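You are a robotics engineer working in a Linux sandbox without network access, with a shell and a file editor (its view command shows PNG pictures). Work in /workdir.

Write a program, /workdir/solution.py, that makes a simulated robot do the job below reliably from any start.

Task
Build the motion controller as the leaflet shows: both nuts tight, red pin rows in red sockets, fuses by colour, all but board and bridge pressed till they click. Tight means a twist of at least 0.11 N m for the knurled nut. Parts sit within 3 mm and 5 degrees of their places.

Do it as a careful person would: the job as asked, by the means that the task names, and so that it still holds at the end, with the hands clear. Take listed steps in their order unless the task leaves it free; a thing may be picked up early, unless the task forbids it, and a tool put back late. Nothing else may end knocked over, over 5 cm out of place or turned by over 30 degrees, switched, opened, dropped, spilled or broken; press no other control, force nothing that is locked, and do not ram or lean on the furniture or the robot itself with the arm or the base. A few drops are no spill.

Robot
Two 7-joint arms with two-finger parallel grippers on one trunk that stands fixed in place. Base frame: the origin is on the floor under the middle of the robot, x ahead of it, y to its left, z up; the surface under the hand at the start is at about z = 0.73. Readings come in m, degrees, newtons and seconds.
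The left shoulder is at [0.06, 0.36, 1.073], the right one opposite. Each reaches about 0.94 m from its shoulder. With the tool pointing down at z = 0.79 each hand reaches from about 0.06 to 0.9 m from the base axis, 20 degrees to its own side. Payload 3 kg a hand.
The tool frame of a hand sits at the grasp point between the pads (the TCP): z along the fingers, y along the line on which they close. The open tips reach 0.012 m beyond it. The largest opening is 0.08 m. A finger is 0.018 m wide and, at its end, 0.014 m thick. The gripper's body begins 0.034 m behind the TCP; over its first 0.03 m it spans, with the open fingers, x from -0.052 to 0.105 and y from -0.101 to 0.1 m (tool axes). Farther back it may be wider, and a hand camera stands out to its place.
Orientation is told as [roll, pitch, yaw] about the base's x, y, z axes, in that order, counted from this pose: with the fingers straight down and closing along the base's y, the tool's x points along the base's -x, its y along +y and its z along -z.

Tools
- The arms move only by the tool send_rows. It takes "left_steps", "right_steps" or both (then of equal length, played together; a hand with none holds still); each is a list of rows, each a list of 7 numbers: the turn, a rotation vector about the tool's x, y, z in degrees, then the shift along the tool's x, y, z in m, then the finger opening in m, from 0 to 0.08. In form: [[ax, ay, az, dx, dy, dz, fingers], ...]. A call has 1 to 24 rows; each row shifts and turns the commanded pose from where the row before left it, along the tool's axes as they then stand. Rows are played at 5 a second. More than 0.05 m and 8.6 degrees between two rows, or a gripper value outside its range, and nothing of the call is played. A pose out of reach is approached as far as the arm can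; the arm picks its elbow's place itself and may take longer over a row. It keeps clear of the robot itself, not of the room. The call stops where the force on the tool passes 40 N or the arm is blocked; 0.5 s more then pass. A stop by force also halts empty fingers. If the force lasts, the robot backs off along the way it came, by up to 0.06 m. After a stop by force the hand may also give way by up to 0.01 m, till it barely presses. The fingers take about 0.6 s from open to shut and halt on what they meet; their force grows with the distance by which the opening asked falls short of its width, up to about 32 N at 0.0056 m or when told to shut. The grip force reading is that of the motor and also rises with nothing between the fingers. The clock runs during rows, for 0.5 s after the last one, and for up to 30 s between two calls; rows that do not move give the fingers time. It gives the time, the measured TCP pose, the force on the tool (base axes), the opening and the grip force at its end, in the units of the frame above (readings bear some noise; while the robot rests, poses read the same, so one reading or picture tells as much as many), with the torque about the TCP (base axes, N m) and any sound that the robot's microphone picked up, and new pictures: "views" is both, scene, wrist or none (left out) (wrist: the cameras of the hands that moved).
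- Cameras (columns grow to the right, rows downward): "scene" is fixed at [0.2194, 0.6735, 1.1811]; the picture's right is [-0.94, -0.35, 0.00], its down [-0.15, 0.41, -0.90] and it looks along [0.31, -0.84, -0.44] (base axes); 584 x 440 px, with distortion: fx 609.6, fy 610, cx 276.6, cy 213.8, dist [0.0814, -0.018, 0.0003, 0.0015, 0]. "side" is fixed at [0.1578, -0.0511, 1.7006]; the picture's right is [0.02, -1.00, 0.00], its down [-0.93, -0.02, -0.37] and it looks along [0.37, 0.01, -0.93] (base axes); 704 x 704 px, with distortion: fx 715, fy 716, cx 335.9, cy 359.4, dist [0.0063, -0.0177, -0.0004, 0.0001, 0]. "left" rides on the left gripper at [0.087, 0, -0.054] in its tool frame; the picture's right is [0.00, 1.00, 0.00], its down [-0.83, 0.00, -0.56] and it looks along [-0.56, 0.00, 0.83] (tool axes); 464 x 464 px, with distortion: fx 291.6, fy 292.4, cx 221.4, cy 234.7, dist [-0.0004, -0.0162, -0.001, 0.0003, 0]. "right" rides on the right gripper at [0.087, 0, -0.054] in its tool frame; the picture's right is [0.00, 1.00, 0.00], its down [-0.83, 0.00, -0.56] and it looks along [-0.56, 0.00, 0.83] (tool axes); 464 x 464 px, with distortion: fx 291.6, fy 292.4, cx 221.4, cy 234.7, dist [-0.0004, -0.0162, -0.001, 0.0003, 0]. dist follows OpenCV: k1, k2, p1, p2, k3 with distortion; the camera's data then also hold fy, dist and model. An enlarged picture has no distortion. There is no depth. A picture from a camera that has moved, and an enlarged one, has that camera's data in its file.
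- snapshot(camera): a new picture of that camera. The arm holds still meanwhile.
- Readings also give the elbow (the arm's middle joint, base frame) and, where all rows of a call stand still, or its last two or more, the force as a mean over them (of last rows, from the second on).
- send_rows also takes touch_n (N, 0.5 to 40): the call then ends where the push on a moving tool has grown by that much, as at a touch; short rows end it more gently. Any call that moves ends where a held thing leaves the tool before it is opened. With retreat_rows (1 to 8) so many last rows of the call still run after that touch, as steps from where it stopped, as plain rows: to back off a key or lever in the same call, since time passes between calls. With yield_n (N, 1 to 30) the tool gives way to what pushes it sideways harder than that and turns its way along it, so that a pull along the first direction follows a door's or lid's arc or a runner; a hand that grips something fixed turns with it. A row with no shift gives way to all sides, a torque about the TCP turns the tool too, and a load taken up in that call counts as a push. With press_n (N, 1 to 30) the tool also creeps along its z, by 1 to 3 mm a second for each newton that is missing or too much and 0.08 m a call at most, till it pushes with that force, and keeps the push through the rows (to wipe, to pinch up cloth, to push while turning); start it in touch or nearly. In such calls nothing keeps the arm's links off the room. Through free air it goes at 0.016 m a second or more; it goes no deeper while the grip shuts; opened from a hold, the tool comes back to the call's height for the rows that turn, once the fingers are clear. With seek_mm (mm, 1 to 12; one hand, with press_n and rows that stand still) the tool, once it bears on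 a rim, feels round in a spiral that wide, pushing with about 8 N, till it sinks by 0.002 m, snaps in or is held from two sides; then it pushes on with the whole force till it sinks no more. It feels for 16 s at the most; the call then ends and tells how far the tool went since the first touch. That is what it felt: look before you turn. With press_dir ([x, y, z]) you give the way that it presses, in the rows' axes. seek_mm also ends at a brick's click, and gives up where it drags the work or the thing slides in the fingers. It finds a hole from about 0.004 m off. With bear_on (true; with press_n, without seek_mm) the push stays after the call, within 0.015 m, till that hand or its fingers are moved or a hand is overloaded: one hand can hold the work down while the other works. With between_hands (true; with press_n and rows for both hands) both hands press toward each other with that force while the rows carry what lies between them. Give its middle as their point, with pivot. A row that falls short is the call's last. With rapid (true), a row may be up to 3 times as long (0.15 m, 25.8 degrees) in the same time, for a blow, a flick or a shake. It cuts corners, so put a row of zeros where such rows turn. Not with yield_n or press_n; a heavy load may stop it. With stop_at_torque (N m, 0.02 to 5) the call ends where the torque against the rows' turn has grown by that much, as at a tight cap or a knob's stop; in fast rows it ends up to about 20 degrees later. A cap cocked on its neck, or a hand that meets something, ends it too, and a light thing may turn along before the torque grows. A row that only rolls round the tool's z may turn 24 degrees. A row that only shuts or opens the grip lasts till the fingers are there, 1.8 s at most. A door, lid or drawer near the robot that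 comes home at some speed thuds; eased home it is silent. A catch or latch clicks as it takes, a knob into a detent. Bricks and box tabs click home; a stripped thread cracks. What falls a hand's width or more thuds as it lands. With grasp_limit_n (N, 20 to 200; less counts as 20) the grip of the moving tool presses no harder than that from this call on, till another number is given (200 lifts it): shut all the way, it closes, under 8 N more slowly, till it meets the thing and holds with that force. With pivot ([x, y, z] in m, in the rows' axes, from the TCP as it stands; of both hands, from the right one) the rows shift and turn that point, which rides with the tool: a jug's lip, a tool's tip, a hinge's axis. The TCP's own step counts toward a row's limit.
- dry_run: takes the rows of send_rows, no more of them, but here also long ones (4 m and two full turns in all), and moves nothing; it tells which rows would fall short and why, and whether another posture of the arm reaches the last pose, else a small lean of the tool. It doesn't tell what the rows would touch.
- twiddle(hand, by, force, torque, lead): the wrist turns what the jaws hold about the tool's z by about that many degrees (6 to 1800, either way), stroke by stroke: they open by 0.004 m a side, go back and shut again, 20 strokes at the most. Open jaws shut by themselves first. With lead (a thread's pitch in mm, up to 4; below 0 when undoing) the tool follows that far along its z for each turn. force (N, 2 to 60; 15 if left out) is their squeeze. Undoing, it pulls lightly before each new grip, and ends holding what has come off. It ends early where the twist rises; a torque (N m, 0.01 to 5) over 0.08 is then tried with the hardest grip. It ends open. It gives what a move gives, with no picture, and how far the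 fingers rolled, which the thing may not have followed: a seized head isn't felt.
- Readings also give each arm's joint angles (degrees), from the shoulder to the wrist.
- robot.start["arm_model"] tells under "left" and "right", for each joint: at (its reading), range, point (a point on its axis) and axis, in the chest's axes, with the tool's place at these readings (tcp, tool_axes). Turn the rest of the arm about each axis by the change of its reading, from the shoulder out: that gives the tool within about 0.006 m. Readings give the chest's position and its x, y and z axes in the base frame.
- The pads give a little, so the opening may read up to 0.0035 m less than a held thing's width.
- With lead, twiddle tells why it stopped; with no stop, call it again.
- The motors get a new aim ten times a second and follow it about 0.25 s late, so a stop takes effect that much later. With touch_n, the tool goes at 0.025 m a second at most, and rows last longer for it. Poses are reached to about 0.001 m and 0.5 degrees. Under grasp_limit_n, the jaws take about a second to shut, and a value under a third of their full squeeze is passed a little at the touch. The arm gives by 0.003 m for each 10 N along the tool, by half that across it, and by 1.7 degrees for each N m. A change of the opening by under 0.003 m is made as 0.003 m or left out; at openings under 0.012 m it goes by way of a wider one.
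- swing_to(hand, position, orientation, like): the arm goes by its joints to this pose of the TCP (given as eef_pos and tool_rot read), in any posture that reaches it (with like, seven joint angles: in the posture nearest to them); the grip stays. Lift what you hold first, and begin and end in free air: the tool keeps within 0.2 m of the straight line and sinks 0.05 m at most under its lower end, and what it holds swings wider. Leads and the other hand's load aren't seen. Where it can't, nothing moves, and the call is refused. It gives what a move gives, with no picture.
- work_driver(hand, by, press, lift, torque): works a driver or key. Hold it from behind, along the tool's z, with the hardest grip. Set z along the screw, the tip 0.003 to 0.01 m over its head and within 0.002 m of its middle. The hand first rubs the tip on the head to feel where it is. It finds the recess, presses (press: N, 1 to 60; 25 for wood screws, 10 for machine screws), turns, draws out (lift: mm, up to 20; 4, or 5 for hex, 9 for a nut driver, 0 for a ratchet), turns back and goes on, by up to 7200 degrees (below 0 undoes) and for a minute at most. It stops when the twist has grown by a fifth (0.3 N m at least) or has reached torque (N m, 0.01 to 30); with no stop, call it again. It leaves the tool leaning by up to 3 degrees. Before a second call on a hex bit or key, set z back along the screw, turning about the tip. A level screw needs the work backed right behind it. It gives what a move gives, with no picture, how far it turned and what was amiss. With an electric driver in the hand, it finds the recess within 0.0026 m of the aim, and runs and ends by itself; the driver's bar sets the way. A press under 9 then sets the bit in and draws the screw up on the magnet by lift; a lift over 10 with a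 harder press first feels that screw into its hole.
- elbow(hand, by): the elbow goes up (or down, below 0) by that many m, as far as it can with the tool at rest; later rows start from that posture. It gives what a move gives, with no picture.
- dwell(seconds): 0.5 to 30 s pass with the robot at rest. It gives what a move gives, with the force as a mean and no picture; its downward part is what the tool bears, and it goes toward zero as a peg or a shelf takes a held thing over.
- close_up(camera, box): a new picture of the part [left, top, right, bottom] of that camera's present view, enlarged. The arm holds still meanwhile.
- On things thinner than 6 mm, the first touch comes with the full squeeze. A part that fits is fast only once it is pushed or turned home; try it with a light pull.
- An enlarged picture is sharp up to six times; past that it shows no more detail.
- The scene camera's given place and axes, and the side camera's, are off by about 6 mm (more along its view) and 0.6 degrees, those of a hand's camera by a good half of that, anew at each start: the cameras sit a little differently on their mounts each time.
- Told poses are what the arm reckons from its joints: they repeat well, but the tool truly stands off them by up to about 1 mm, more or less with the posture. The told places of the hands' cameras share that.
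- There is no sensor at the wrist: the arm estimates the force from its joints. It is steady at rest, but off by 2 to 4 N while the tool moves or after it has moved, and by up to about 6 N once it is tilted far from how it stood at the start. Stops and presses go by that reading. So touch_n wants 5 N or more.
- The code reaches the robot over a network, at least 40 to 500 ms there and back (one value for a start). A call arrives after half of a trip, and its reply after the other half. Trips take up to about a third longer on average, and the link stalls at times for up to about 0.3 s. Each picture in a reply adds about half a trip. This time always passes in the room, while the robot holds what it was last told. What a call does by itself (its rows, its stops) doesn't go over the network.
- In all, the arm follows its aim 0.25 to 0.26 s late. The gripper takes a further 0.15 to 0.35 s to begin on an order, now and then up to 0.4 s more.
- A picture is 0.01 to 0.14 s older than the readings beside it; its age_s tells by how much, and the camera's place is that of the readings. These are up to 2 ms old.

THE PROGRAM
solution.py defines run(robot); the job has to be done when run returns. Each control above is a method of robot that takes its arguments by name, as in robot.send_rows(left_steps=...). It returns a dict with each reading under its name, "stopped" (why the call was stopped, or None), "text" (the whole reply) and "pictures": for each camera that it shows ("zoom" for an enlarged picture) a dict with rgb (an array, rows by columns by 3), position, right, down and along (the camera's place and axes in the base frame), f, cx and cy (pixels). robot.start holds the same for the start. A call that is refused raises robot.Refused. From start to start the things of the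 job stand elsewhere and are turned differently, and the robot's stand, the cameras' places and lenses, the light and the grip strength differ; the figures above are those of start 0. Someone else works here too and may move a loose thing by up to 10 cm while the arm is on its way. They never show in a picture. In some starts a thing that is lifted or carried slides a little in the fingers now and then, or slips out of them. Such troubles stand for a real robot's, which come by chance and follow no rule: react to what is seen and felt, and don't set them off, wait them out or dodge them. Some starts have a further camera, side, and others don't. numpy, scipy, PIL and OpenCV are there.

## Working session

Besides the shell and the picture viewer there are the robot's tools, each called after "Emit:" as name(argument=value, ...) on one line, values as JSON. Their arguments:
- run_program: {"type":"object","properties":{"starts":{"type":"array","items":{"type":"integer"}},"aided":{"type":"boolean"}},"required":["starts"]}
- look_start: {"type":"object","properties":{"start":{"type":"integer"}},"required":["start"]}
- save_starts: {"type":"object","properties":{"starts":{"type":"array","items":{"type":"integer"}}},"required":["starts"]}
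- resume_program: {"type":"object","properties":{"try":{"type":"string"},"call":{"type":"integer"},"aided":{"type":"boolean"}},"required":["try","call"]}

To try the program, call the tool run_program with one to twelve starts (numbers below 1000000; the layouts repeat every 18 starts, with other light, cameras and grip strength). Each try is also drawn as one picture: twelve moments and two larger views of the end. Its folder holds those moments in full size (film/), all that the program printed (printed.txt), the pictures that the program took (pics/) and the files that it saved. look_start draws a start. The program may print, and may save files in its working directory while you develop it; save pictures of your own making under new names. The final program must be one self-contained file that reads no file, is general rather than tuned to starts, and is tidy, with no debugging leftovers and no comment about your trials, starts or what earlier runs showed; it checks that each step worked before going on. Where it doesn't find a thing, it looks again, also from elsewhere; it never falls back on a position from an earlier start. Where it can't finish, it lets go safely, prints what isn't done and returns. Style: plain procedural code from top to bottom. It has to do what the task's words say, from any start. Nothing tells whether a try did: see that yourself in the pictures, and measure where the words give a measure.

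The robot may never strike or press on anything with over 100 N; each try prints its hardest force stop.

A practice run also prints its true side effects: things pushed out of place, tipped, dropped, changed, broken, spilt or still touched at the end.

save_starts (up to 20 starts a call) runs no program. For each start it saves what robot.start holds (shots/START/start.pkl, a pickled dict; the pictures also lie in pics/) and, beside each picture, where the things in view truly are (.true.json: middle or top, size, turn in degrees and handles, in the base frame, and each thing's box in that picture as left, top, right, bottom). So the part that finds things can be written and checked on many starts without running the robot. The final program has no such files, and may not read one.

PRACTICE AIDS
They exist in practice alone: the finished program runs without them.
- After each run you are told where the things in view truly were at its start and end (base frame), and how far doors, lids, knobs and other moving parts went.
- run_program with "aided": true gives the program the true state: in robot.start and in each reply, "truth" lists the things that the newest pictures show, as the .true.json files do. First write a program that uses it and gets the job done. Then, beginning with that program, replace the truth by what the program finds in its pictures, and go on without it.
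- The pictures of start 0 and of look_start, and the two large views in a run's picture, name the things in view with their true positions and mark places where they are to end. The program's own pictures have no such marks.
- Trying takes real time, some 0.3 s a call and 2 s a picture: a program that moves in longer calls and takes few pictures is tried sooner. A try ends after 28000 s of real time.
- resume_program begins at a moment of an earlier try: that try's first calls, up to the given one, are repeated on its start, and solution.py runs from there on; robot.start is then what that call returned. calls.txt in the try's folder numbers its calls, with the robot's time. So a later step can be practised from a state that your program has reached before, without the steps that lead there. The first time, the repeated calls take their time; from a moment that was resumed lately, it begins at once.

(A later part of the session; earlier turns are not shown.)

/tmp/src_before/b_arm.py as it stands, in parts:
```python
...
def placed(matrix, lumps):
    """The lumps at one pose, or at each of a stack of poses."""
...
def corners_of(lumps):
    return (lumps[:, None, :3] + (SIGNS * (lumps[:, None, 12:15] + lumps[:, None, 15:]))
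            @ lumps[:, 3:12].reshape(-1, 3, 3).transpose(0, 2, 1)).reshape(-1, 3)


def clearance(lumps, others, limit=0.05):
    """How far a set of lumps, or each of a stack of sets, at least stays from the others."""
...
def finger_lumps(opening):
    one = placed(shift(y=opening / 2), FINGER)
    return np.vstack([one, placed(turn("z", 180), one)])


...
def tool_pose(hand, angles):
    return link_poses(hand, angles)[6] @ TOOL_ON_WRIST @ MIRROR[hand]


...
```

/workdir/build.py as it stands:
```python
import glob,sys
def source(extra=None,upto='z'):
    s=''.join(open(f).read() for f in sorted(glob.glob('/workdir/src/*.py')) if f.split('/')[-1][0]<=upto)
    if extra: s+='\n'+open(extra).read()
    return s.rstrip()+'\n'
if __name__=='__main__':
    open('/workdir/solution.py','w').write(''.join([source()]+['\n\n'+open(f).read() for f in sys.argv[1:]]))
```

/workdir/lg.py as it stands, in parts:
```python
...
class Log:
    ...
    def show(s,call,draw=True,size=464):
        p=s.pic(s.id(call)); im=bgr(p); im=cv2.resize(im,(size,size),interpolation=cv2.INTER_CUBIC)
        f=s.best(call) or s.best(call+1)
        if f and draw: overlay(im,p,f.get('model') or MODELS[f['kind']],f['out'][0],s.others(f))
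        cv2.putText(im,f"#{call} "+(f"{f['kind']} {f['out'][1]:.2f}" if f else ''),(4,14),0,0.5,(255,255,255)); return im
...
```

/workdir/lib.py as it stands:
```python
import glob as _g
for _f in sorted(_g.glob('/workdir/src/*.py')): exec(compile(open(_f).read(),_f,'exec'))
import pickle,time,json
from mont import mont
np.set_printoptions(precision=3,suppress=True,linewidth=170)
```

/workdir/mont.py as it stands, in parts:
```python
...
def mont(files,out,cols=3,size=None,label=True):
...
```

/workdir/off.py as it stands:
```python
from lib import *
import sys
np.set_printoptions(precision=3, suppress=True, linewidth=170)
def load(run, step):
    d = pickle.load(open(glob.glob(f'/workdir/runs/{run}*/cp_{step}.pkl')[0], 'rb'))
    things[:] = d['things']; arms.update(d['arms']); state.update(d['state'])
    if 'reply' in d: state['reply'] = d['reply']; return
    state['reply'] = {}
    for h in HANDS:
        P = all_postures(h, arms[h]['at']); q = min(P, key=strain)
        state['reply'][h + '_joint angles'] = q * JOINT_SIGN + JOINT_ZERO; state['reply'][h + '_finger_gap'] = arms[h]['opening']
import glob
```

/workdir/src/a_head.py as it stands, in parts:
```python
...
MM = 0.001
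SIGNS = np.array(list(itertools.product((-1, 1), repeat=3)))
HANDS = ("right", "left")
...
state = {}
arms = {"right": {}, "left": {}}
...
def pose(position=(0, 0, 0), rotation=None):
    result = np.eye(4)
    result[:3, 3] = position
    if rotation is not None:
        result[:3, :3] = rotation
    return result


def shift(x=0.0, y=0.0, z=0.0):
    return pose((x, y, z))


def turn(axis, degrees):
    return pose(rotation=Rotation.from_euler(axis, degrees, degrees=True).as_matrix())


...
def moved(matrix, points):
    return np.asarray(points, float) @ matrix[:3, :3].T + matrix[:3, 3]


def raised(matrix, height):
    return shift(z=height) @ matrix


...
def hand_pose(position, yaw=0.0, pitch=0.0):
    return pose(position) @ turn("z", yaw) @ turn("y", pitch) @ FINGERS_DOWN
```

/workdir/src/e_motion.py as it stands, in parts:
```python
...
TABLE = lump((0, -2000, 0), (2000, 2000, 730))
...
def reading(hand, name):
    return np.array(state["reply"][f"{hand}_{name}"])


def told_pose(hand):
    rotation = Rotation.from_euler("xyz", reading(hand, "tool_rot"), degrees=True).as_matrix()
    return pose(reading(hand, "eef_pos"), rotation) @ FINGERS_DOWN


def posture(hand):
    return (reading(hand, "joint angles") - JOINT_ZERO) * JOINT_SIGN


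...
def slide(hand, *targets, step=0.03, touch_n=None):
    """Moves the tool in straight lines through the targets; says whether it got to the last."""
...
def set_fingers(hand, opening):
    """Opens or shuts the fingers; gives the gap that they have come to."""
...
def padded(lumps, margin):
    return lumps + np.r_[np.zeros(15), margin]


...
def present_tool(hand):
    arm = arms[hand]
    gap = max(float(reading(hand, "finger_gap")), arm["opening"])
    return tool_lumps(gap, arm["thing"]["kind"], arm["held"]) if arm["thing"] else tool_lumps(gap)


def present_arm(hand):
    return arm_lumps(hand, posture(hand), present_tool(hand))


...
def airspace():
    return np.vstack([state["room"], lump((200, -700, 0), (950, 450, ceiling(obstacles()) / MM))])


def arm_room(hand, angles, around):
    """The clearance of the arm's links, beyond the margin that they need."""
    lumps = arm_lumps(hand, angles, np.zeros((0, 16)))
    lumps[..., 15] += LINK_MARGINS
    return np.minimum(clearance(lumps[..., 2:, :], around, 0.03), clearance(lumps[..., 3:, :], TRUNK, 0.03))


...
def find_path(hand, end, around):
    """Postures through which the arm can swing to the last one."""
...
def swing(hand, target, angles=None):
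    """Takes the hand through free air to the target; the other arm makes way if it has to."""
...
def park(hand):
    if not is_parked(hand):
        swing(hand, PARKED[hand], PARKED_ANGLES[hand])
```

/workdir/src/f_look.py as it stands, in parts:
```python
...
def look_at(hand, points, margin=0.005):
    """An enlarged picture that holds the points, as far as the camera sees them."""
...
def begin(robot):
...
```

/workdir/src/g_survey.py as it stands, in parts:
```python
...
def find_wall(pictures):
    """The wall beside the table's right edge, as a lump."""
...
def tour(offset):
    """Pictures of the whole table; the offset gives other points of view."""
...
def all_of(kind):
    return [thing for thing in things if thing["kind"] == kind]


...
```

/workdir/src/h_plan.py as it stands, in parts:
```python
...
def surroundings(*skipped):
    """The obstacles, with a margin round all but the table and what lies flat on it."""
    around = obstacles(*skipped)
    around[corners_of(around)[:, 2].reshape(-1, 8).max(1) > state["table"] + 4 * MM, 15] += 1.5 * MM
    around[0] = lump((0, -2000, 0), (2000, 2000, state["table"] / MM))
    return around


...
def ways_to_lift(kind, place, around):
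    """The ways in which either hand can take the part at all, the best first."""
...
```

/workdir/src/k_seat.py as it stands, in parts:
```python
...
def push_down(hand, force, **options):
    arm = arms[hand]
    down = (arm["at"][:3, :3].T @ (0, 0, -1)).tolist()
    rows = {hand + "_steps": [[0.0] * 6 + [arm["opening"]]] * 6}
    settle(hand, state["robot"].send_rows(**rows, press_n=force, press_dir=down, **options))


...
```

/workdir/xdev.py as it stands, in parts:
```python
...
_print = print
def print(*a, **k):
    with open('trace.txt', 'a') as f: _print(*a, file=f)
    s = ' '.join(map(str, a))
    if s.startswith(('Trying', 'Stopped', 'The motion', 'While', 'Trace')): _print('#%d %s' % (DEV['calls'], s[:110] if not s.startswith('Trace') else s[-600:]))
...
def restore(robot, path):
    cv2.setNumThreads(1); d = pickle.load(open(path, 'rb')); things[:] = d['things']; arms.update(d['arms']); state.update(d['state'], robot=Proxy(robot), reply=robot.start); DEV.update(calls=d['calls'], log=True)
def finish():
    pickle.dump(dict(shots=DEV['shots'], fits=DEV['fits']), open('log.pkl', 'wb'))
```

```bash
cd /workdir; cat > e7.py <<'E'
def run(robot):
    begin(robot)
    for hand in HANDS:
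        if arms[hand]["at"][2, 3] < 1.03: slide(hand, raised(arms[hand]["at"], 1.04 - arms[hand]["at"][2, 3]))
    pictures = tour((0, 0)); wall = find_wall(pictures)[0]; hand = 'right'
    face = lambda x: wall[1] + wall[13] + (x - wall[0]) * wall[6] / wall[3]
    state['room'] = np.vstack([TABLE, wall])
    park('left'); set_fingers(hand, 0)
    for x in (0.45, 0.62):
        tool = pose((x, face(x) + 0.07, 0.9)) @ turn('x', -55) @ hand_pose((0, 0, 0), 90)
        swing(hand, tool)
        slide(hand, shift(y=-0.12) @ tool, step=0.002, touch_n=6)
        tips = corners_of(placed(arms[hand]['at'], finger_lumps(0)))[:, 1].min()
        _print('model face %.4f slope %.4f tips %.4f' % (face(x), wall[6], tips), reading(hand, 'force'), (state['reply']['stopped'] or '')[:50])
        slide(hand, tool)
E
python3 build.py xdev.py e7.py
```

```text
(no output)
```

Emit:
run_program(starts=[3,5,10])

```text
start 3: the program crashed; ended at 4 s after 4 calls; force stops 0; side effects: none; picture: runs/028_start3/film.png
truly, at the start (base frame, m): power supply middle [0.561, -0.141, 0.755], turned -17.0 degrees; control board middle [0.615, 0.079, 0.742], turned -103.0 degrees; fan bridge middle [0.377, -0.118, 0.736], turned -87.0 degrees; stepper driver middle [0.449, 0.059, 0.737], turned 119.0 degrees; stepper driver middle [0.447, 0.276, 0.737], turned -82.0 degrees; stepper driver middle [0.384, 0.217, 0.737], turned -97.0 degrees; stepper driver middle [0.487, 0.14, 0.737], turned -149.0 degrees; stepper driver middle [0.501, 0.247, 0.737], turned -74.0 degrees; stepper driver middle [0.45, 0.186, 0.737], turned -44.0 degrees; radio module middle [0.354, -0.342, 0.738], turned 84.0 degrees; ten amp fuse middle [0.681, -0.449, 0.733], turned 62.0 degrees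; fifteen amp fuse middle [0.573, -0.317, 0.733], turned -100.0 degrees; twenty amp fuse middle [0.709, -0.363, 0.733], turned -25.0 degrees; terminal block middle [0.78, -0.423, 0.736], turned -70.0 degrees; terminal block middle [0.519, -0.339, 0.736], turned -51.0 degrees; terminal block middle [0.392, -0.259, 0.736], turned -138.0 degrees
truly, at the end (base frame, m): power supply middle [0.561, -0.141, 0.755], turned -17.0 degrees; control board middle [0.615, 0.079, 0.742], turned -103.0 degrees; fan bridge middle [0.377, -0.118, 0.736], turned -87.0 degrees; stepper driver middle [0.449, 0.059, 0.737], turned 119.0 degrees; stepper driver middle [0.447, 0.276, 0.737], turned -82.0 degrees; stepper driver middle [0.384, 0.217, 0.737], turned -97.0 degrees; stepper driver middle [0.487, 0.14, 0.737], turned -149.0 degrees; stepper driver middle [0.501, 0.247, 0.737], turned -74.0 degrees; stepper driver middle [0.45, 0.186, 0.737], turned -44.0 degrees; radio module middle [0.354, -0.342, 0.738], turned 84.0 degrees; ten amp fuse middle [0.681, -0.449, 0.733], turned 62.0 degrees; fifteen amp fuse middle [0.573, -0.317, 0.733], turned -100.0 degrees; twenty amp fuse middle [0.709, -0.363, 0.733], turned -25.0 degrees; terminal block middle [0.78, -0.423, 0.736], turned -70.0 degrees; terminal block middle [0.519, -0.339, 0.736], turned -51.0 degrees; terminal block middle [0.392, -0.259, 0.736], turned -138.0 degrees
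Traceback (most recent call last):
  File "solution.py", line 2231, in run
    pictures = tour((0, 0)); wall = find_wall(pictures)[0]; hand = 'right'
  File "solution.py", line 1149, in tour
    calibrate(hand)
    ~~~~~~~~~^^^^^^
  File "solution.py", line 969, in calibrate
    picture = dict(take_picture(hand, (0, 0, arm["lens"]["size"], arm["lens"]["size"])), pose=MOUNT)
                   ~~~~~~~~~~~~^^^^^^^^^^^^^^^^^^^^^^^^^^^^^^^^^^^^^^^^^^^^^^^^^^^^^^^^
  File "solution.py", line 2200, in take_picture
    p = _take(hand, box); p['id'] = len(DEV['shots']) - 1; DEV['shots'][-1].update(pose=p['pose'], gains=arms[hand]['gains']); return p
                                                           ~~~~~~~~~~~~^^^^
IndexError: list index out of range

start 5: the program crashed; ended at 6 s after 4 calls; force stops 0; side effects: none; picture: runs/028_start5/film.png
truly, at the start (base frame, m): power supply middle [0.458, -0.113, 0.755], turned -94.0 degrees; control board middle [0.508, 0.188, 0.742], turned 26.0 degrees; fan bridge middle [0.316, -0.052, 0.736], turned -97.0 degrees; stepper driver middle [0.509, 0.049, 0.737], turned 94.0 degrees; stepper driver middle [0.352, 0.116, 0.737], turned 30.0 degrees; stepper driver middle [0.281, 0.106, 0.737], turned -175.0 degrees; stepper driver middle [0.393, 0.035, 0.737], turned -45.0 degrees; stepper driver middle [0.605, 0.038, 0.737], turned 113.0 degrees; stepper driver middle [0.601, -0.046, 0.737], turned 122.0 degrees; radio module middle [0.404, -0.498, 0.738], turned 178.0 degrees; ten amp fuse middle [0.539, -0.46, 0.733], turned 101.0 degrees; fifteen amp fuse middle [0.574, -0.235, 0.733], turned -114.0 degrees; twenty amp fuse middle [0.465, -0.26, 0.733], turned 137.0 degrees; terminal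 block middle [0.301, -0.217, 0.736], turned -148.0 degrees; terminal block middle [0.583, -0.149, 0.736], turned 83.0 degrees; terminal block middle [0.46, -0.491, 0.736], turned 86.0 degrees
truly, at the end (base frame, m): power supply middle [0.458, -0.113, 0.755], turned -94.0 degrees; control board middle [0.508, 0.188, 0.742], turned 26.0 degrees; fan bridge middle [0.316, -0.052, 0.736], turned -97.0 degrees; stepper driver middle [0.509, 0.049, 0.737], turned 94.0 degrees; stepper driver middle [0.352, 0.116, 0.737], turned 30.0 degrees; stepper driver middle [0.281, 0.106, 0.737], turned -175.0 degrees; stepper driver middle [0.393, 0.035, 0.737], turned -45.0 degrees; stepper driver middle [0.605, 0.038, 0.737], turned 113.0 degrees; stepper driver middle [0.601, -0.046, 0.737], turned 122.0 degrees; radio module middle [0.404, -0.498, 0.738], turned 178.0 degrees; ten amp fuse middle [0.539, -0.46, 0.733], turned 101.0 degrees; fifteen amp fuse middle [0.574, -0.235, 0.733], turned -114.0 degrees; twenty amp fuse middle [0.465, -0.26, 0.733], turned 137.0 degrees; terminal block middle [0.301, -0.217, 0.736], turned -148.0 degrees; terminal block middle [0.583, -0.149, 0.736], turned 83.0 degrees; terminal block middle [0.46, -0.491, 0.736], turned 86.0 degrees
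Traceback (most recent call last):
  File "solution.py", line 2231, in run
    pictures = tour((0, 0)); wall = find_wall(pictures)[0]; hand = 'right'
  File "solution.py", line 1149, in tour
    calibrate(hand)
    ~~~~~~~~~^^^^^^
  File "solution.py", line 969, in calibrate
    picture = dict(take_picture(hand, (0, 0, arm["lens"]["size"], arm["lens"]["size"])), pose=MOUNT)
                   ~~~~~~~~~~~~^^^^^^^^^^^^^^^^^^^^^^^^^^^^^^^^^^^^^^^^^^^^^^^^^^^^^^^^
  File "solution.py", line 2200, in take_picture
    p = _take(hand, box); p['id'] = len(DEV['shots']) - 1; DEV['shots'][-1].update(pose=p['pose'], gains=arms[hand]['gains']); return p
                                                           ~~~~~~~~~~~~^^^^
IndexError: list index out of range

start 10: the program crashed; ended at 4 s after 3 calls; force stops 0; side effects: none; picture: runs/028_start10/film.png
truly, at the start (base frame, m): power supply middle [0.733, -0.127, 0.755], turned -89.0 degrees; control board middle [0.746, 0.138, 0.742], turned 95.0 degrees; fan bridge middle [0.486, -0.19, 0.736], turned 101.0 degrees; stepper driver middle [0.528, 0.071, 0.737], turned 54.0 degrees; stepper driver middle [0.601, 0.033, 0.737], turned 51.0 degrees; stepper driver middle [0.562, -0.032, 0.737], turned 88.0 degrees; stepper driver middle [0.48, 0.146, 0.737], turned -129.0 degrees; stepper driver middle [0.549, 0.128, 0.737], turned -97.0 degrees; stepper driver middle [0.473, 0.224, 0.737], turned 82.0 degrees; radio module middle [0.647, -0.412, 0.738], turned -28.0 degrees; ten amp fuse middle [0.764, -0.462, 0.733], turned 35.0 degrees; fifteen amp fuse middle [0.665, -0.344, 0.733], turned 12.0 degrees; twenty amp fuse middle [0.788, -0.34, 0.733], turned 99.0 degrees; terminal block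 middle [0.492, -0.395, 0.736], turned 91.0 degrees; terminal block middle [0.639, -0.208, 0.736], turned -116.0 degrees; terminal block middle [0.628, -0.124, 0.736], turned -121.0 degrees
truly, at the end (base frame, m): power supply middle [0.733, -0.127, 0.755], turned -89.0 degrees; control board middle [0.746, 0.138, 0.742], turned 95.0 degrees; fan bridge middle [0.486, -0.19, 0.736], turned 101.0 degrees; stepper driver middle [0.528, 0.071, 0.737], turned 54.0 degrees; stepper driver middle [0.601, 0.033, 0.737], turned 51.0 degrees; stepper driver middle [0.562, -0.032, 0.737], turned 88.0 degrees; stepper driver middle [0.48, 0.146, 0.737], turned -129.0 degrees; stepper driver middle [0.549, 0.128, 0.737], turned -97.0 degrees; stepper driver middle [0.473, 0.224, 0.737], turned 82.0 degrees; radio module middle [0.647, -0.412, 0.738], turned -28.0 degrees; ten amp fuse middle [0.764, -0.462, 0.733], turned 35.0 degrees; fifteen amp fuse middle [0.665, -0.344, 0.733], turned 12.0 degrees; twenty amp fuse middle [0.788, -0.34, 0.733], turned 99.0 degrees; terminal block middle [0.492, -0.395, 0.736], turned 91.0 degrees; terminal block middle [0.639, -0.208, 0.736], turned -116.0 degrees; terminal block middle [0.628, -0.124, 0.736], turned -121.0 degrees
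Traceback (most recent call last):
  File "solution.py", line 2231, in run
    pictures = tour((0, 0)); wall = find_wall(pictures)[0]; hand = 'right'
  File "solution.py", line 1149, in tour
    calibrate(hand)
    ~~~~~~~~~^^^^^^
  File "solution.py", line 969, in calibrate
    picture = dict(take_picture(hand, (0, 0, arm["lens"]["size"], arm["lens"]["size"])), pose=MOUNT)
                   ~~~~~~~~~~~~^^^^^^^^^^^^^^^^^^^^^^^^^^^^^^^^^^^^^^^^^^^^^^^^^^^^^^^^
  File "solution.py", line 2200, in take_picture
    p = _take(hand, box); p['id'] = len(DEV['shots']) - 1; DEV['shots'][-1].update(pose=p['pose'], gains=arms[hand]['gains']); return p
                                                           ~~~~~~~~~~~~^^^^
IndexError: list index out of range
```

```bash
cd /workdir; sed -i 's/_print(/print(/' e7.py; python3 build.py e7.py
```

```text
(no output)
```

Emit:
run_program(starts=[3,10])

```text
start 3: the program ran to its end; ended at 46 s after 42 calls; force stops 0; side effects: none; picture: runs/029_start3/film.png
truly, at the start (base frame, m): power supply middle [0.561, -0.141, 0.755], turned -17.0 degrees; control board middle [0.615, 0.079, 0.742], turned -103.0 degrees; fan bridge middle [0.377, -0.118, 0.736], turned -87.0 degrees; stepper driver middle [0.449, 0.059, 0.737], turned 119.0 degrees; stepper driver middle [0.447, 0.276, 0.737], turned -82.0 degrees; stepper driver middle [0.384, 0.217, 0.737], turned -97.0 degrees; stepper driver middle [0.487, 0.14, 0.737], turned -149.0 degrees; stepper driver middle [0.501, 0.247, 0.737], turned -74.0 degrees; stepper driver middle [0.45, 0.186, 0.737], turned -44.0 degrees; radio module middle [0.354, -0.342, 0.738], turned 84.0 degrees; ten amp fuse middle [0.681, -0.449, 0.733], turned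 62.0 degrees; fifteen amp fuse middle [0.573, -0.317, 0.733], turned -100.0 degrees; twenty amp fuse middle [0.709, -0.363, 0.733], turned -25.0 degrees; terminal block middle [0.78, -0.423, 0.736], turned -70.0 degrees; terminal block middle [0.519, -0.339, 0.736], turned -51.0 degrees; terminal block middle [0.392, -0.259, 0.736], turned -138.0 degrees
truly, at the end (base frame, m): power supply middle [0.561, -0.141, 0.755], turned -17.0 degrees; control board middle [0.615, 0.079, 0.742], turned -103.0 degrees; fan bridge middle [0.377, -0.118, 0.736], turned -87.0 degrees; stepper driver middle [0.449, 0.059, 0.737], turned 119.0 degrees; stepper driver middle [0.447, 0.276, 0.737], turned -82.0 degrees; stepper driver middle [0.384, 0.217, 0.737], turned -97.0 degrees; stepper driver middle [0.487, 0.14, 0.737], turned -149.0 degrees; stepper driver middle [0.501, 0.247, 0.737], turned -74.0 degrees; stepper driver middle [0.45, 0.186, 0.737], turned -44.0 degrees; radio module middle [0.354, -0.342, 0.738], turned 84.0 degrees; ten amp fuse middle [0.681, -0.449, 0.733], turned 62.0 degrees; fifteen amp fuse middle [0.573, -0.317, 0.733], turned -100.0 degrees; twenty amp fuse middle [0.709, -0.363, 0.733], turned -25.0 degrees; terminal block middle [0.78, -0.423, 0.736], turned -70.0 degrees; terminal block middle [0.519, -0.339, 0.736], turned -51.0 degrees; terminal block middle [0.392, -0.259, 0.736], turned -138.0 degrees
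model face -0.5500 slope 0.0000 tips -0.5389 [ 1.2  1.3 -1.5] stopped in row 3 (right hand): the force on the to
model face -0.5500 slope 0.0000 tips -0.5389 [ 2.6  3.3 -2.1] stopped in row 24 (right hand): the force on the t

start 10: the program ran to its end; ended at 58 s after 42 calls; force stops 0; side effects: none; picture: runs/029_start10/film.png
truly, at the start (base frame, m): power supply middle [0.733, -0.127, 0.755], turned -89.0 degrees; control board middle [0.746, 0.138, 0.742], turned 95.0 degrees; fan bridge middle [0.486, -0.19, 0.736], turned 101.0 degrees; stepper driver middle [0.528, 0.071, 0.737], turned 54.0 degrees; stepper driver middle [0.601, 0.033, 0.737], turned 51.0 degrees; stepper driver middle [0.562, -0.032, 0.737], turned 88.0 degrees; stepper driver middle [0.48, 0.146, 0.737], turned -129.0 degrees; stepper driver middle [0.549, 0.128, 0.737], turned -97.0 degrees; stepper driver middle [0.473, 0.224, 0.737], turned 82.0 degrees; radio module middle [0.647, -0.412, 0.738], turned -28.0 degrees; ten amp fuse middle [0.764, -0.462, 0.733], turned 35.0 degrees; fifteen amp fuse middle [0.665, -0.344, 0.733], turned 12.0 degrees; twenty amp fuse middle [0.788, -0.34, 0.733], turned 99.0 degrees; terminal block middle [0.492, -0.395, 0.736], turned 91.0 degrees; terminal block middle [0.639, -0.208, 0.736], turned -116.0 degrees; terminal block middle [0.628, -0.124, 0.736], turned -121.0 degrees
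truly, at the end (base frame, m): power supply middle [0.733, -0.127, 0.755], turned -89.0 degrees; control board middle [0.746, 0.138, 0.742], turned 95.0 degrees; fan bridge middle [0.486, -0.19, 0.736], turned 101.0 degrees; stepper driver middle [0.528, 0.071, 0.737], turned 54.0 degrees; stepper driver middle [0.601, 0.033, 0.737], turned 51.0 degrees; stepper driver middle [0.562, -0.032, 0.737], turned 88.0 degrees; stepper driver middle [0.48, 0.146, 0.737], turned -129.0 degrees; stepper driver middle [0.549, 0.128, 0.737], turned -97.0 degrees; stepper driver middle [0.473, 0.224, 0.737], turned 82.0 degrees; radio module middle [0.647, -0.412, 0.738], turned -28.0 degrees; ten amp fuse middle [0.764, -0.462, 0.733], turned 35.0 degrees; fifteen amp fuse middle [0.665, -0.344, 0.733], turned 12.0 degrees; twenty amp fuse middle [0.788, -0.34, 0.733], turned 99.0 degrees; terminal block middle [0.492, -0.395, 0.736], turned 91.0 degrees; terminal block middle [0.639, -0.208, 0.736], turned -116.0 degrees; terminal block middle [0.628, -0.124, 0.736], turned -121.0 degrees
model face -0.5460 slope 0.0000 tips -0.5388 [-2.4  0.2 -1.2] stopped in row 4 (right hand): the force on the to
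model face -0.5460 slope 0.0000 tips -0.5385 [-2.2  2.3 -0.6] stopped in row 4 (right hand): the force on the to
```

```bash
cd /workdir; export OMP_NUM_THREADS=1; cat > a_.py <<'E'
from off import *
import time
load('023_start5', 15)
print(state['wall'][0, 1] + 0.14, posture('right'), posture('left'))
t = all_of('radio')[0]
picks = ways_to_lift('radio', t['pose'], surroundings(t))
for w in picks[:4]:
    hand = w['hand']; print(hand, w['cost'], w['angles'], w['start'][:3, 3], w['start'][:3, 2])
    around = np.vstack([airspace(), padded(present_arm('left'), 5 * MM)])
    tool = present_tool(hand)
    print(' room', arm_room(hand, w['angles'], around), clearance(placed(tool_pose(hand, w['angles']), tool), around, 0.03), 'start room', arm_room(hand, posture(hand), around), clearance(placed(tool_pose(hand, posture(hand)), tool), around, 0.03))
    t0 = time.time(); print(find_path(hand, w['angles'], around), time.time() - t0)
E
python3 a_.py; f() { grep -v "stops so far': '[0-9]*, the hardest at [0-9]* N'}" runs/023_start$1/trace.txt | grep -v "twist \|height_seen \|measure_loose\|find_controller right\|find_controller left" | cut -c1-190; }; f 3 | grep -B8 -A8 "no free way" | head -40; f 5 | grep -B4 -A4 "no free way" | head -24
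```

```text
-0.5499999999999997 [  33.284   12.56     5.95  -147.358   -2.077  159.802    9.257] [  -6.424  -31.942    0.08  -153.056    0.05   121.114   38.619]
right 5.260914921200911 [  78.543   26.904  -77.501 -161.566   40.917  162.668   99.205] [ 0.407 -0.477  0.839] [-0.008 -0.259 -0.966]
 room 0.03 0.025613582920642308 start room 0.03 0.012933353559138994
None 0.2195749282836914
right 6.915593964058754 [  91.743   46.056  -73.571 -161.124   46.143  157.643  110.648] [ 0.408 -0.448  0.84 ] [-0.015 -0.5   -0.866]
 room -0.033857918508491715 0.025251848620155892 start room 0.03 0.012933353559138994
None 0.10298013687133789
  #342 {'right hand out of reach, approached as far as the arm can': 'row 1 (row 1: joint 7 at its end (1 is at the shoulder); short by 0.0 m and 7.0 degrees)'}
  #359 {'right hand out of reach, approached as far as the arm can': 'row 1 (row 1: joint 7 at its end (1 is at the shoulder); short by 0.0 m and 8.0 degrees)'}
CHECKPOINT 3 call 360 time 1193.7
#360 t=1194 cpu=44 pick driver at [0.4471, 0.2805, 0.7386] up -0.22 left cost 0.9 w 20.4
  #367 closed gap 19.6 grip 37.6
  #369 measure_held left [ 0.2 -0.  -0.5 -0.4 -0.   0.4] 0.89
#369 t=1207 cpu=45 pass_over left
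  #371 measure_held left [ 0.1 -0.  -0.1  0.1  0.  -0. ] 0.81
#372 TROUBLE in pass_over: the right arm has no free way
Trying again: the right arm has no free way.
#372 t=1213 cpu=45 put_down [0.543, 0.064, 0.739]
  #376 measure_held left [-0.   0.   0.  -0.1 -0.  -0. ] 0.89
#380 t=1232 cpu=46 find_again driver at [0.5427, 0.064, 0.7387] up -0.23
#389 t=1238 cpu=46 measure_anew driver at [0.5427, 0.064, 0.7387] up -0.23
  #393 measure_anew left [ 0.3  0.1 -0.8  0.1  0.4 -0.1] 0.90
  #393 measure_anew left [ -0.1   0.7   9.7   2.2 106.1  -2.9] 0.19
  #393 measure_anew left [  3.    2.6  -1.8  -4.1   4.2 -89.4] 0.27
  #393 measure_anew left [ 3.1  2.7 -2.   3.2  3.2 90.5] 0.27
  #890 height 1.8 off [ 0.2 -0.2] F [-0.6  0.   1.6] gap 12.3
  #891 height 1.5 off [ 0.4 -0.2] F [-3.4 -3.2 13. ] gap 12.3
CHECKPOINT 13 call 894 time 1646.2
#894 t=1646 cpu=127 pick block at [0.3047, -0.2218, 0.7365] up -0.00 left cost 2.6 w 17.0
#895 TROUBLE in pick: the left arm has no free way
Trying again: the left arm has no free way.
#895 t=1650 cpu=129 pick block at [0.3047, -0.2218, 0.7365] up -0.00 left cost 3.8 w 17.0
#895 TROUBLE in pick: the left arm has no free way
Trying again: the left arm has no free way.
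#895 t=1650 cpu=131 pick block at [0.3047, -0.2218, 0.7365] up -0.00 right cost 3.7 w 17.0
  #902 closed gap 15.7 grip 26.2
  #904 measure_held right [ 0.1  0.3  0.6  0.6 -0.2 -0.1] 0.70
#904 t=1665 cpu=131 pass_over right
--
  #982 height 1.4 off [ 0.3 -0.3] F [-2.6 -5.4 15.5] gap 12.3
CHECKPOINT 15 call 985 time 1807.5
#985 t=1808 cpu=143 relocate radio at [0.4064, -0.5016, 0.736] up 1.00
#985 t=1808 cpu=144 pick radio at [0.4064, -0.5016, 0.736] up 1.00 right cost 5.3 w 23.4
#985 TROUBLE in pick: the right arm has no free way
#985 TROUBLE in relocate: the right arm has no free way
Trying again: the right arm has no free way.
#985 t=1808 cpu=144 relocate radio at [0.4064, -0.5016, 0.736] up 1.00
#985 t=1808 cpu=146 pick radio at [0.4064, -0.5016, 0.736] up 1.00 right cost 8.3 w 23.4
#985 TROUBLE in pick: the right arm has no free way
```

```bash
cd /workdir; f() { grep -v "stops so far': '[0-9]*, the hardest at [0-9]* N'}" runs/023_start$1/trace.txt | grep -v "twist \|height_seen \|measure_loose\|find_controller right\|find_controller left" | uniq | cut -c1-200; }; f 5 | sed -n '/CHECKPOINT 9 /,/CHECKPOINT 12 /p' | grep -v "measure_controller\|closed gap" | head -120
```

```text
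CHECKPOINT 9 call 555 time 1051.1
#555 t=1051 cpu=88 relocate red fuse at [0.5378, -0.4629, 0.7323] up 0.03
#555 t=1051 cpu=91 pick red fuse at [0.5378, -0.4629, 0.7323] up 0.03 right cost 3.2 w 19.5
  #564 measure_held right [ 0.2  0.  -0.1  0.   0.  -0. ] 0.67
#564 t=1066 cpu=91 put_down [0.479, 0.102, 0.732]
  #568 measure_held right [ 0.3  0.2 -0.   0.  -0.   0.1] 0.96
  #570 send_rows STOPPED: stopped in row 8 (right hand): the force on the tool changed by as much as was asked
#572 t=1085 cpu=93 pick red fuse at [0.4793, 0.1023, 0.7323] up 0.04 left cost 2.8 w 18.4
  #582 measure_held left [-0.  -0.6 -0.   0.1 -0.   0.2] 0.75
#582 t=1102 cpu=93 pass_over left
  #584 measure_held left [ 0.  -0.  -0.   0.  -0.2  0. ] 0.78
  #587 pass_over right [1.9 0.4 0.6 0.1 0.2 0.2] 0.65
  #589 pass_over right [ 0.3 -0.  -0.7 -0.2  0.1  0.2] 0.58
#593 t=1118 cpu=93 look_across right
  #598 measure_held right [-1.2  0.  -0.2  0.2  0.5  0.1] 0.70
#599 t=1131 cpu=94 enter 9 red fuse right
  #601 measure_held right [-0.2  0.   1.7  0.1  2.6  0. ] 0.73
  #604 measure_held right [  0.7   0.   -0.4   0.1 -11.5   0.1] 0.63
#604 t=1137 cpu=95 look_across right
  #609 measure_held right [ 0.  -0.  -3.5 -0.   8.5  0. ] 0.68
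  #612 measure_held right [ 0.  -0.   3.  -0.1 -0.1  0.1] 0.72
#612 t=1152 cpu=96 look_across right
  #616 measure_held right [-0.  0.  0. -0.  1. -0.] 0.64
  #619 measure_held right [-0.  -0.1 -0.  -0.1 -0.5  0. ] 0.70
  #622 measure_held right [-0.   0.1  0.   0.2  0.2 -0.1] 0.70
  #626 send_rows STOPPED: stopped in row 4 (right hand): the force on the tool changed by as much as was asked
  #626 height 5.0 off [-0.2  0.4] F [-1.5  1.3  3.6] gap 4.6
  #627 height 4.8 off [-0.1  0.4] F [-4.4 -0.5 11.8] gap 4.6
  #628 send_rows STOPPED: stopped in row 6 (right hand): it sank and bears again, or is held from two sides
  #628 height 3.6 off [-1.  -2.5] F [-4.7 -1.1  1.4] gap 4.6
#629 t=1183 cpu=98 look_across right
  #634 measure_held right [-1.1  0.  -3.1 -0.  -0.9  0. ] 0.65
  #637 measure_held right [-0.1 -0.1  4.1 -0.1  3.1  0.1] 0.70
#637 TROUBLE in enter: the red fuse does not go into its seat
Trying again: the red fuse does not go into its seat.
#637 t=1197 cpu=100 put_down [0.559, 0.078, 0.739]
  #640 measure_held right [ 0.2 -0.  -0.1  0.1 -0.2 -0. ] 0.82
  #642 send_rows STOPPED: stopped in row 9 (right hand): the force on the tool changed by as much as was asked
#644 t=1213 cpu=100 find_again red fuse at [0.5593, 0.0777, 0.7392] up 0.03
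#654 t=1224 cpu=101 measure_anew red fuse at [0.5593, 0.0777, 0.7392] up 0.03
  #658 measure_anew left [ 1.6  0.5  1.6  1.8 -0.6 -0.6] 0.71
  #658 measure_anew left [ -7.9  11.9   4.2  72.7 -67.4  78.5] 0.16
  #658 measure_anew left [ 1.6  0.5  1.6  1.8 -0.6 -0.5] 0.72
  #658 measure_anew left [  3.9   4.1   7.2  35.5 -86.7 -35.4] 0.11
#658 t=1231 cpu=102 pick red fuse at [0.551, 0.084, 0.7409] up 0.02 right cost 3.1 w 4.6
  #668 measure_held right [-0.1  0.1  0.   0.   4.1  0.2] 0.68
#668 t=1247 cpu=102 pass_over right
  #670 measure_held right [-0.   0.   0.   0.  -0.  -0.1] 0.65
#670 TROUBLE in pass_over: the red fuse sits too deep in the fingers
Trying again: the red fuse sits too deep in the fingers.
#670 t=1250 cpu=103 put_down [0.477, 0.097, 0.739]
  #672 measure_held right [ 0.1  0.   0.7  0.4 14.8  0.1] 0.68
  #674 send_rows STOPPED: stopped in row 9 (right hand): the force on the tool changed by as much as was asked
#676 t=1264 cpu=103 find_again red fuse at [0.477, 0.0968, 0.7392] up 0.03
#685 t=1273 cpu=104 measure_anew red fuse at [0.477, 0.0968, 0.7392] up 0.03
  #689 measure_anew left [ 1.1  0.9 -0.1  2.2 -3.1  1.1] 0.26
  #689 measure_anew left [  -5.7   -5.8    8.8 -101.6  115.8   25.2] 0.07
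  #689 measure_anew left [   0.4    0.6   13.1 -178.8    0.3   -4.7] 0.38
  #689 measure_anew left [  3.3  -2.9   3.8 -25.2 -91.8  21.5] 0.07
#689 t=1280 cpu=104 measure_anew red fuse at [0.477, 0.0968, 0.7392] up 0.03
  #693 measure_anew left [ 0.6 -1.1  0.3 -0.2 -0.3 -0.5] 0.67
  #693 measure_anew left [ -6.2   5.2   4.5  27.1 -21.   91.1] 0.09
  #693 measure_anew left [ 0.6 -1.1  0.3 -0.2 -0.3 -0.5] 0.67
  #693 measure_anew left [   4.1    2.    10.2  116.1  -24.5 -104.2] 0.09
#693 t=1287 cpu=106 pick red fuse at [0.476, 0.0971, 0.7398] up 0.03 left cost 1.2 w 4.6
  #702 measure_held left [ 0.3  0.   0.  -0.1 -0.8  0. ] 0.73
#702 t=1302 cpu=106 pass_over left
  #704 measure_held left [-0.  -0.  -0.  -0.1  0.2 -0. ] 0.77
  #707 pass_over right [ 1.7 -1.1  1.3  0.1 -0.1  0.7] 0.49
  #709 pass_over right [-0.5  0.3  0.7  0.7  0.2  0.3] 0.54
#713 t=1319 cpu=107 look_across right
  #717 measure_held right [-0.  -0.1  0.1 -0.   0.9  0. ] 0.61
#718 t=1330 cpu=107 enter 9 red fuse right
  #720 measure_held right [-0.1 -0.1  0.  -0.4 -0.1  0.1] 0.69
  #723 measure_held right [-0.1  0.1  0.   0.2  0.2 -0.1] 0.65
  #727 send_rows STOPPED: stopped in row 5 (right hand): the force on the tool changed by as much as was asked
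  #727 height 5.4 off [0.5 0.4] F [-0.8  0.6  1.8] gap 4.6
  #728 height 4.8 off [0.5 0.6] F [-1.8 -0.4  7.2] gap 4.6
#729 t=1343 cpu=108 look_across right
  #734 measure_held right [ 0.  -0.   0.   0.1  0.1  0. ] 0.62
  #737 measure_held right [ 0.  -0.1 -0.  -0.4 -0.7  0. ] 0.72
  #740 measure_held right [-0.1  0.1  0.   0.3  0.5 -0.1] 0.64
  #744 send_rows STOPPED: stopped in row 4 (right hand): the force on the tool changed by as much as was asked
  #744 height 5.0 off [ 0.  -0.4] F [-0.7  0.6  2.2] gap 4.6
  #745 height 4.5 off [ 0.2 -0.2] F [-4.2 -0.3 11.5] gap 4.6
  #746 send_rows STOPPED: stopped in row 6 (right hand): it sank and bears again, or is held from two sides
  #746 height 2.5 off [0.1 0.6] F [ 1.5  2.1 -0.5] gap 4.6
CHECKPOINT 10 call 749 time 1381.9
#749 t=1382 cpu=111 pick blue fuse at [0.5791, -0.2386, 0.7324] up 0.03 right cost 3.0 w 18.4
  #758 measure_held right [-0.1  0.5  0.  -0.2 -0.1  0.1] 0.75
#758 t=1396 cpu=112 pass_over right
  #760 measure_held right [ 0.   0.   0.   0.  -0.2  0.1] 0.78
  #763 pass_over left [ 2.3 -1.4  0.2  0.6  0.  -0.1] 0.63
  #765 pass_over left [-0.1 -0.4 -0.2 -1.9 -0.2 -0.1] 0.56
#769 t=1412 cpu=112 look_across left
  #774 measure_held left [ 0.9 -0.4  0.  -0.6 -0.3 -0.4] 0.53
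#775 t=1430 cpu=113 enter 10 blue fuse left
  #777 measure_held left [-0.   0.   0.3 -0.7 -1.   0.2] 0.55
  #780 measure_held left [ 0.  -0.1  0.  -0.6  0.4  0.1] 0.68
  #784 send_rows STOPPED: stopped in row 4 (left hand): the force on the tool changed by as much as was asked
  #784 height 5.7 off [-0.2 -0.1] F [2.  1.1 0.6] gap 4.6
#785 t=1443 cpu=114 look_across left
  #790 measure_held left [-0.   0.  -0.3  0.3  0.4 -0. ] 0.59
  #793 measure_held left [0.  0.1 0.3 0.  0.5 0.2] 0.67
  #796 measure_held left [-0.   0.1  0.1  0.2 -0.7  0.1] 0.67
  #800 send_rows STOPPED: stopped in row 4 (left hand): the force on the tool changed by as much as was asked
  #800 height 5.7 off [-0.3  0.1] F [ 1.8 -0.1  0.1] gap 4.6
  #801 send_rows STOPPED: stopped in row 6 (left hand): it sank and bears again, or is held from two sides
  #801 height 0.4 off [-0.   1.2] F [2.  1.6 0.6] gap 4.6
CHECKPOINT 11 call 803 time 1478.9
#803 t=1479 cpu=117 pick yellow fuse at [0.4644, -0.2649, 0.7323] up 0.03 right cost 2.9 w 18.4
  #812 measure_held right [-0.1 -0.  -0.  -0.   0.1 -0.1] 0.84
#812 t=1491 cpu=117 pass_over right
  #815 measure_held right [ 0.  -0.   0.  -0.2 -0.1  0. ] 0.76
  #818 pass_over left [ 1.1 -1.1 -0.3  0.  -0.2 -0.5] 0.74
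  #820 pass_over left [-0.4 -0.1 -0.6  0.  -0.1  0.1] 0.53
#824 t=1509 cpu=118 look_across left
  #829 measure_held left [ 1.   0.2  0.6  1.  -0.6 -0.1] 0.59
#830 t=1528 cpu=119 enter 11 yellow fuse left
  #832 measure_held left [-0.1  0.1  0.1  0.6  0.2 -0.2] 0.50
```

```bash
cd /workdir; export OMP_NUM_THREADS=1; python3 - <<'E'
import sys; sys.path.insert(0,'/workdir')
from lg import *
L=Log('023_start5')
calls=[z['call'] for z in L.shots if 700<z['call']<746]; print(calls)
ims=[L.show(c,d) for c,d in ((709,True),(716,True),(723,True),(725,False),(604,True),(608,True))]
mont(ims,'v/a.jpg',3,464)
E
```

```text
[702, 704, 707, 709, 716, 717, 720, 721, 723, 724, 725, 733, 734, 737, 738, 740, 741, 742]
```

View /workdir/v/a.jpg

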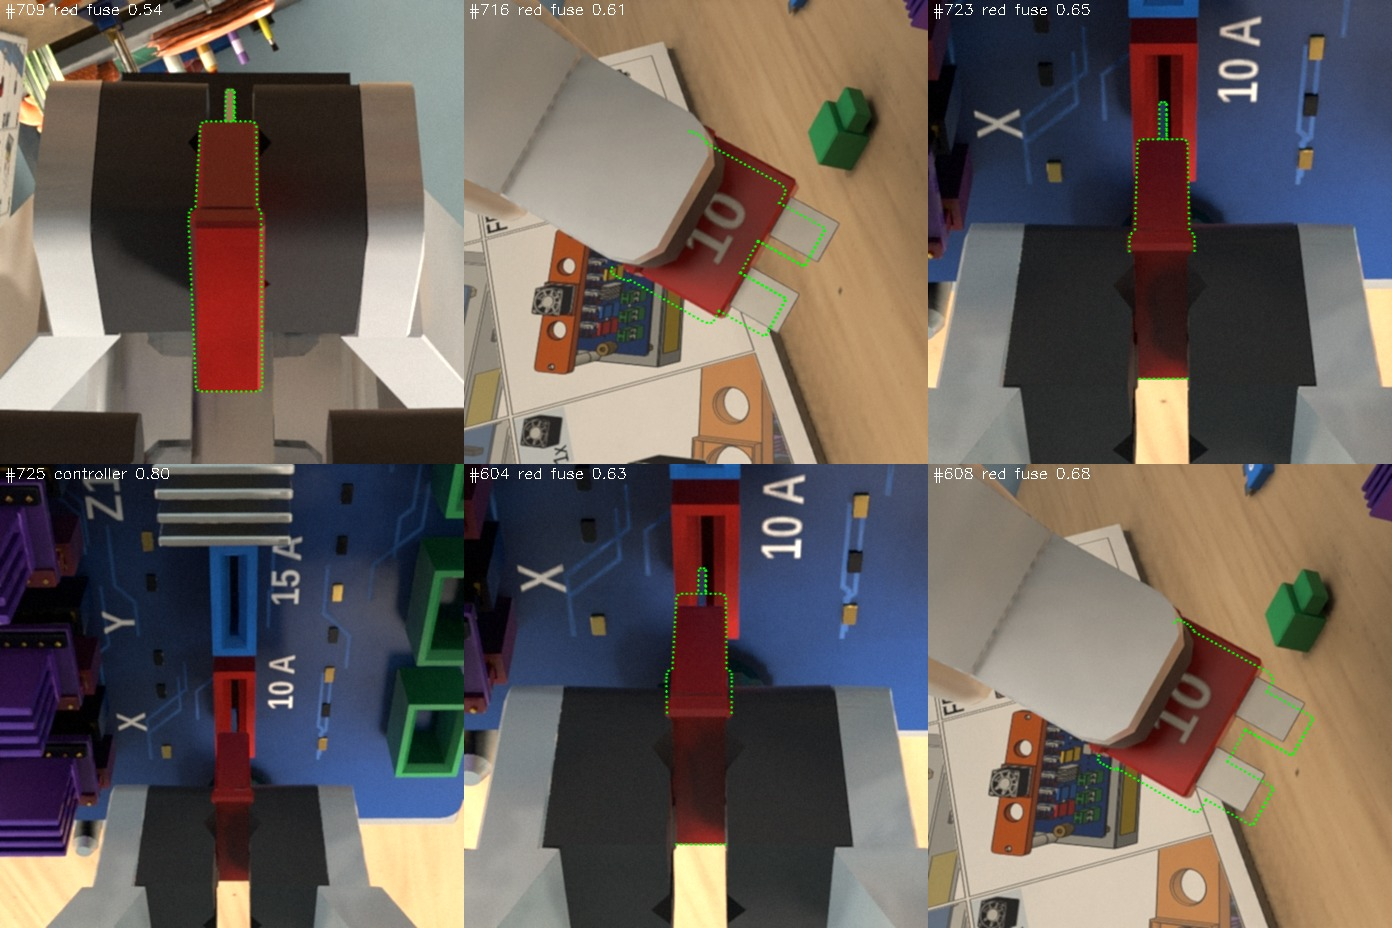

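```bash
cd /workdir; f() { grep -v "stops so far': '[0-9]*, the hardest at [0-9]* N'}" runs/023_start$1/trace.txt | grep -v "twist \|height_seen \|measure_loose\|find_controller right\|find_controller left" | uniq | cut -c1-160; }; f 2 | sed -n '/CHECKPOINT 9 /,$p' | grep -v "closed gap" | head -64
```

```text
CHECKPOINT 9 call 404 time 1000.3
#404 t=1000 cpu=68 relocate red fuse at [0.553, -0.4597, 0.7323] up 0.03
#404 t=1000 cpu=71 pick red fuse at [0.553, -0.4597, 0.7323] up 0.03 right cost 1.8 w 18.4
  #414 measure_held right [ 0.1  0.4  0.2 -0.2 -0.1  0.1] 0.76
#414 t=1018 cpu=72 put_down [0.411, 0.057, 0.732]
  #416 measure_held right [-0.  -0.   0.  -0.1 -0.   0.1] 0.81
  #418 send_rows STOPPED: stopped in row 9 (right hand): the force on the tool changed by as much as was asked
#420 t=1033 cpu=73 pick red fuse at [0.4107, 0.0568, 0.7323] up 0.04 right cost 2.8 w 18.4
  #429 measure_held right [ 0.  -0.1 -0.  -0.6 -0.1  0.1] 0.83
#429 t=1044 cpu=73 pass_over right
  #431 measure_held right [-0.   0.1 -0.1 -0.2  0.1  0. ] 0.86
  #434 pass_over left [ 4.1 -0.1 -0.2  0.5 -0.4  0.2] 0.88
  #436 pass_over left [-1.2 -0.  -1.7 -0.1 -0.4  0.2] 0.64
#440 t=1061 cpu=74 look_across left
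  #445 measure_held left [-0.   0.   0.4  0.5  0.7  0.1] 0.77
#446 t=1079 cpu=75 enter 9 red fuse left
  #448 measure_held left [-0.   0.  -0.2  0.2 -0.6  0.1] 0.83
  #449 measure_controller left [ 2.1 -0.4 -0.4  0.1  0.2 -0.1] 0.81
  #451 measure_held left [-0.  -0.  -0.  -0.  -0.1  0.1] 0.91
  #453 measure_controller left [ 0.   0.2  0.  -0.1 -0.   0. ] 0.75
  #455 send_rows STOPPED: stopped in row 5 (left hand): the force on the tool changed by as much as was asked
  #455 height 5.3 off [-0.2 -0.2] F [ 1.2 -0.4 -0.1] gap 4.5
  #456 height 4.4 off [ 0.4 -0.2] F [-2.1  2.9  9.6] gap 4.5
#457 t=1092 cpu=76 look_across left
  #462 measure_held left [ 0.9 -0.   0.5  0.2  0.4 -0.1] 0.79
  #465 measure_held left [ 0.1  0.   0.2 -0.2 -2.1 -0.1] 0.78
  #466 measure_controller left [ 0.3 -1.1 -0.1  0.1  0.1  0.4] 0.80
  #468 measure_held left [ 0.  -0.  -0.  -0.1 -0.2 -0. ] 0.85
  #470 measure_controller left [ 0.2  0.4  0.1 -0.  -0.1  0.1] 0.74
  #472 send_rows STOPPED: stopped in row 4 (left hand): the force on the tool changed by as much as was asked
  #472 height 5.8 off [0.5 0.1] F [0.8 0.3 0.6] gap 4.5
  #473 send_rows STOPPED: stopped in row 6 (left hand): it sank and bears again, or is held from two sides
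  #473 {'the left tool went since the first touch': [0.0013, -0.0013, -0.0017]}
  #473 height 4.3 off [ 1.8 -1.5] F [-1.4  1.1 -1.3] gap 4.5
#474 t=1126 cpu=78 look_across left
  #479 measure_held left [-0.5  0.2 -0.   0.9  3.3  0.3] 0.73
  #482 measure_held left [ 0.  -0.   0.1  0.2 -1.6  0.1] 0.86
  #483 measure_controller left [-0.6 -0.4 -0.1  0.   0.1  0.1] 0.78
  #485 measure_held left [ 0.  -0.  -0.  -0.  -0.5  0.2] 0.84
  #487 measure_controller left [ 0.3  0.4  0.  -0.1 -0.1  0. ] 0.74
  #489 send_rows STOPPED: stopped in row 5 (left hand): the force on the tool changed by as much as was asked
  #489 height 6.4 off [ 0.6 -0.4] F [-0.4  1.5  0. ] gap 4.5
  #490 send_rows STOPPED: stopped in row 6 (left hand): it sank and bears again, or is held from two sides
  #490 {'the left tool went since the first touch': [0.0005, -0.001, -0.0018]}
  #490 height 4.4 off [ 1.  -1.3] F [0.3 3.1 0.6] gap 4.5
#491 t=1158 cpu=80 look_across left
  #496 measure_held left [-0.3  0.1 -0.   1.   1.9  0.7] 0.70
  #499 measure_held left [-0.1 -0.  -0.   0.2 -0.4  0.2] 0.71
  #500 measure_controller left [ 0.2 -0.1 -0.1  0.   0.1 -0.3] 0.79
  #502 measure_held left [-0.1 -0.  -0.   0.  -0.   0. ] 0.78
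  #504 measure_controller left [ 0.1  0.1  0.  -0.1 -0.1  0.1] 0.75
  #506 send_rows STOPPED: stopped in row 5 (left hand): the force on the tool changed by as much as was asked
  #506 height 6.2 off [ 0.3 -0.1] F [1.7 0.7 0.9] gap 4.5
  #507 send_rows STOPPED: stopped in row 6 (left hand): it sank and bears again, or is held from two sides
  #507 {'the left tool went since the first touch': [0.0007, 0.0015, -0.0018]}
  #507 height 4.3 off [1.1 1.2] F [ 0.6  0.3 -0.3] gap 4.5
#508 TROUBLE in enter: the red fuse does not go into its seat
Trying again: the red fuse does not go into its seat.
Trying again: there is no room to lay the red fuse down.
Stopped: there is no room to lay the red fuse down.
While clearing the hands: there is no room to lay the red fuse down.
```

```bash
cd /workdir; cat > e8.py <<'E'
def run(robot):
    restore(robot, '/workdir/runs/023_start2/cp_9.pkl')
    hand = 'left'; arm = arms[hand]
    arm['at'] = told_pose(hand) @ arm['bias']; arm['opening'] = 0.0; P0 = arm['at'].copy()
    def show(tag):
        _print(tag, 'h %.1f' % (4.4 + (arm['at'] - P0)[2, 3] / MM), ((arm['at'] - P0)[:2, 3] / MM).round(1), reading(hand, 'force'), state['reply'].get('heard'), reading(hand, 'finger_gap'))
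        look_at(hand, moved(arm['at'], SIGNS * 0.018 + (0, 0, 0.016)))
    show('start')
    for f in (13, 16, 20, 24, 28):
        push_down(hand, f); show(f)
    finish()
E
python3 build.py xdev.py e8.py
```

```text
(no output)
```

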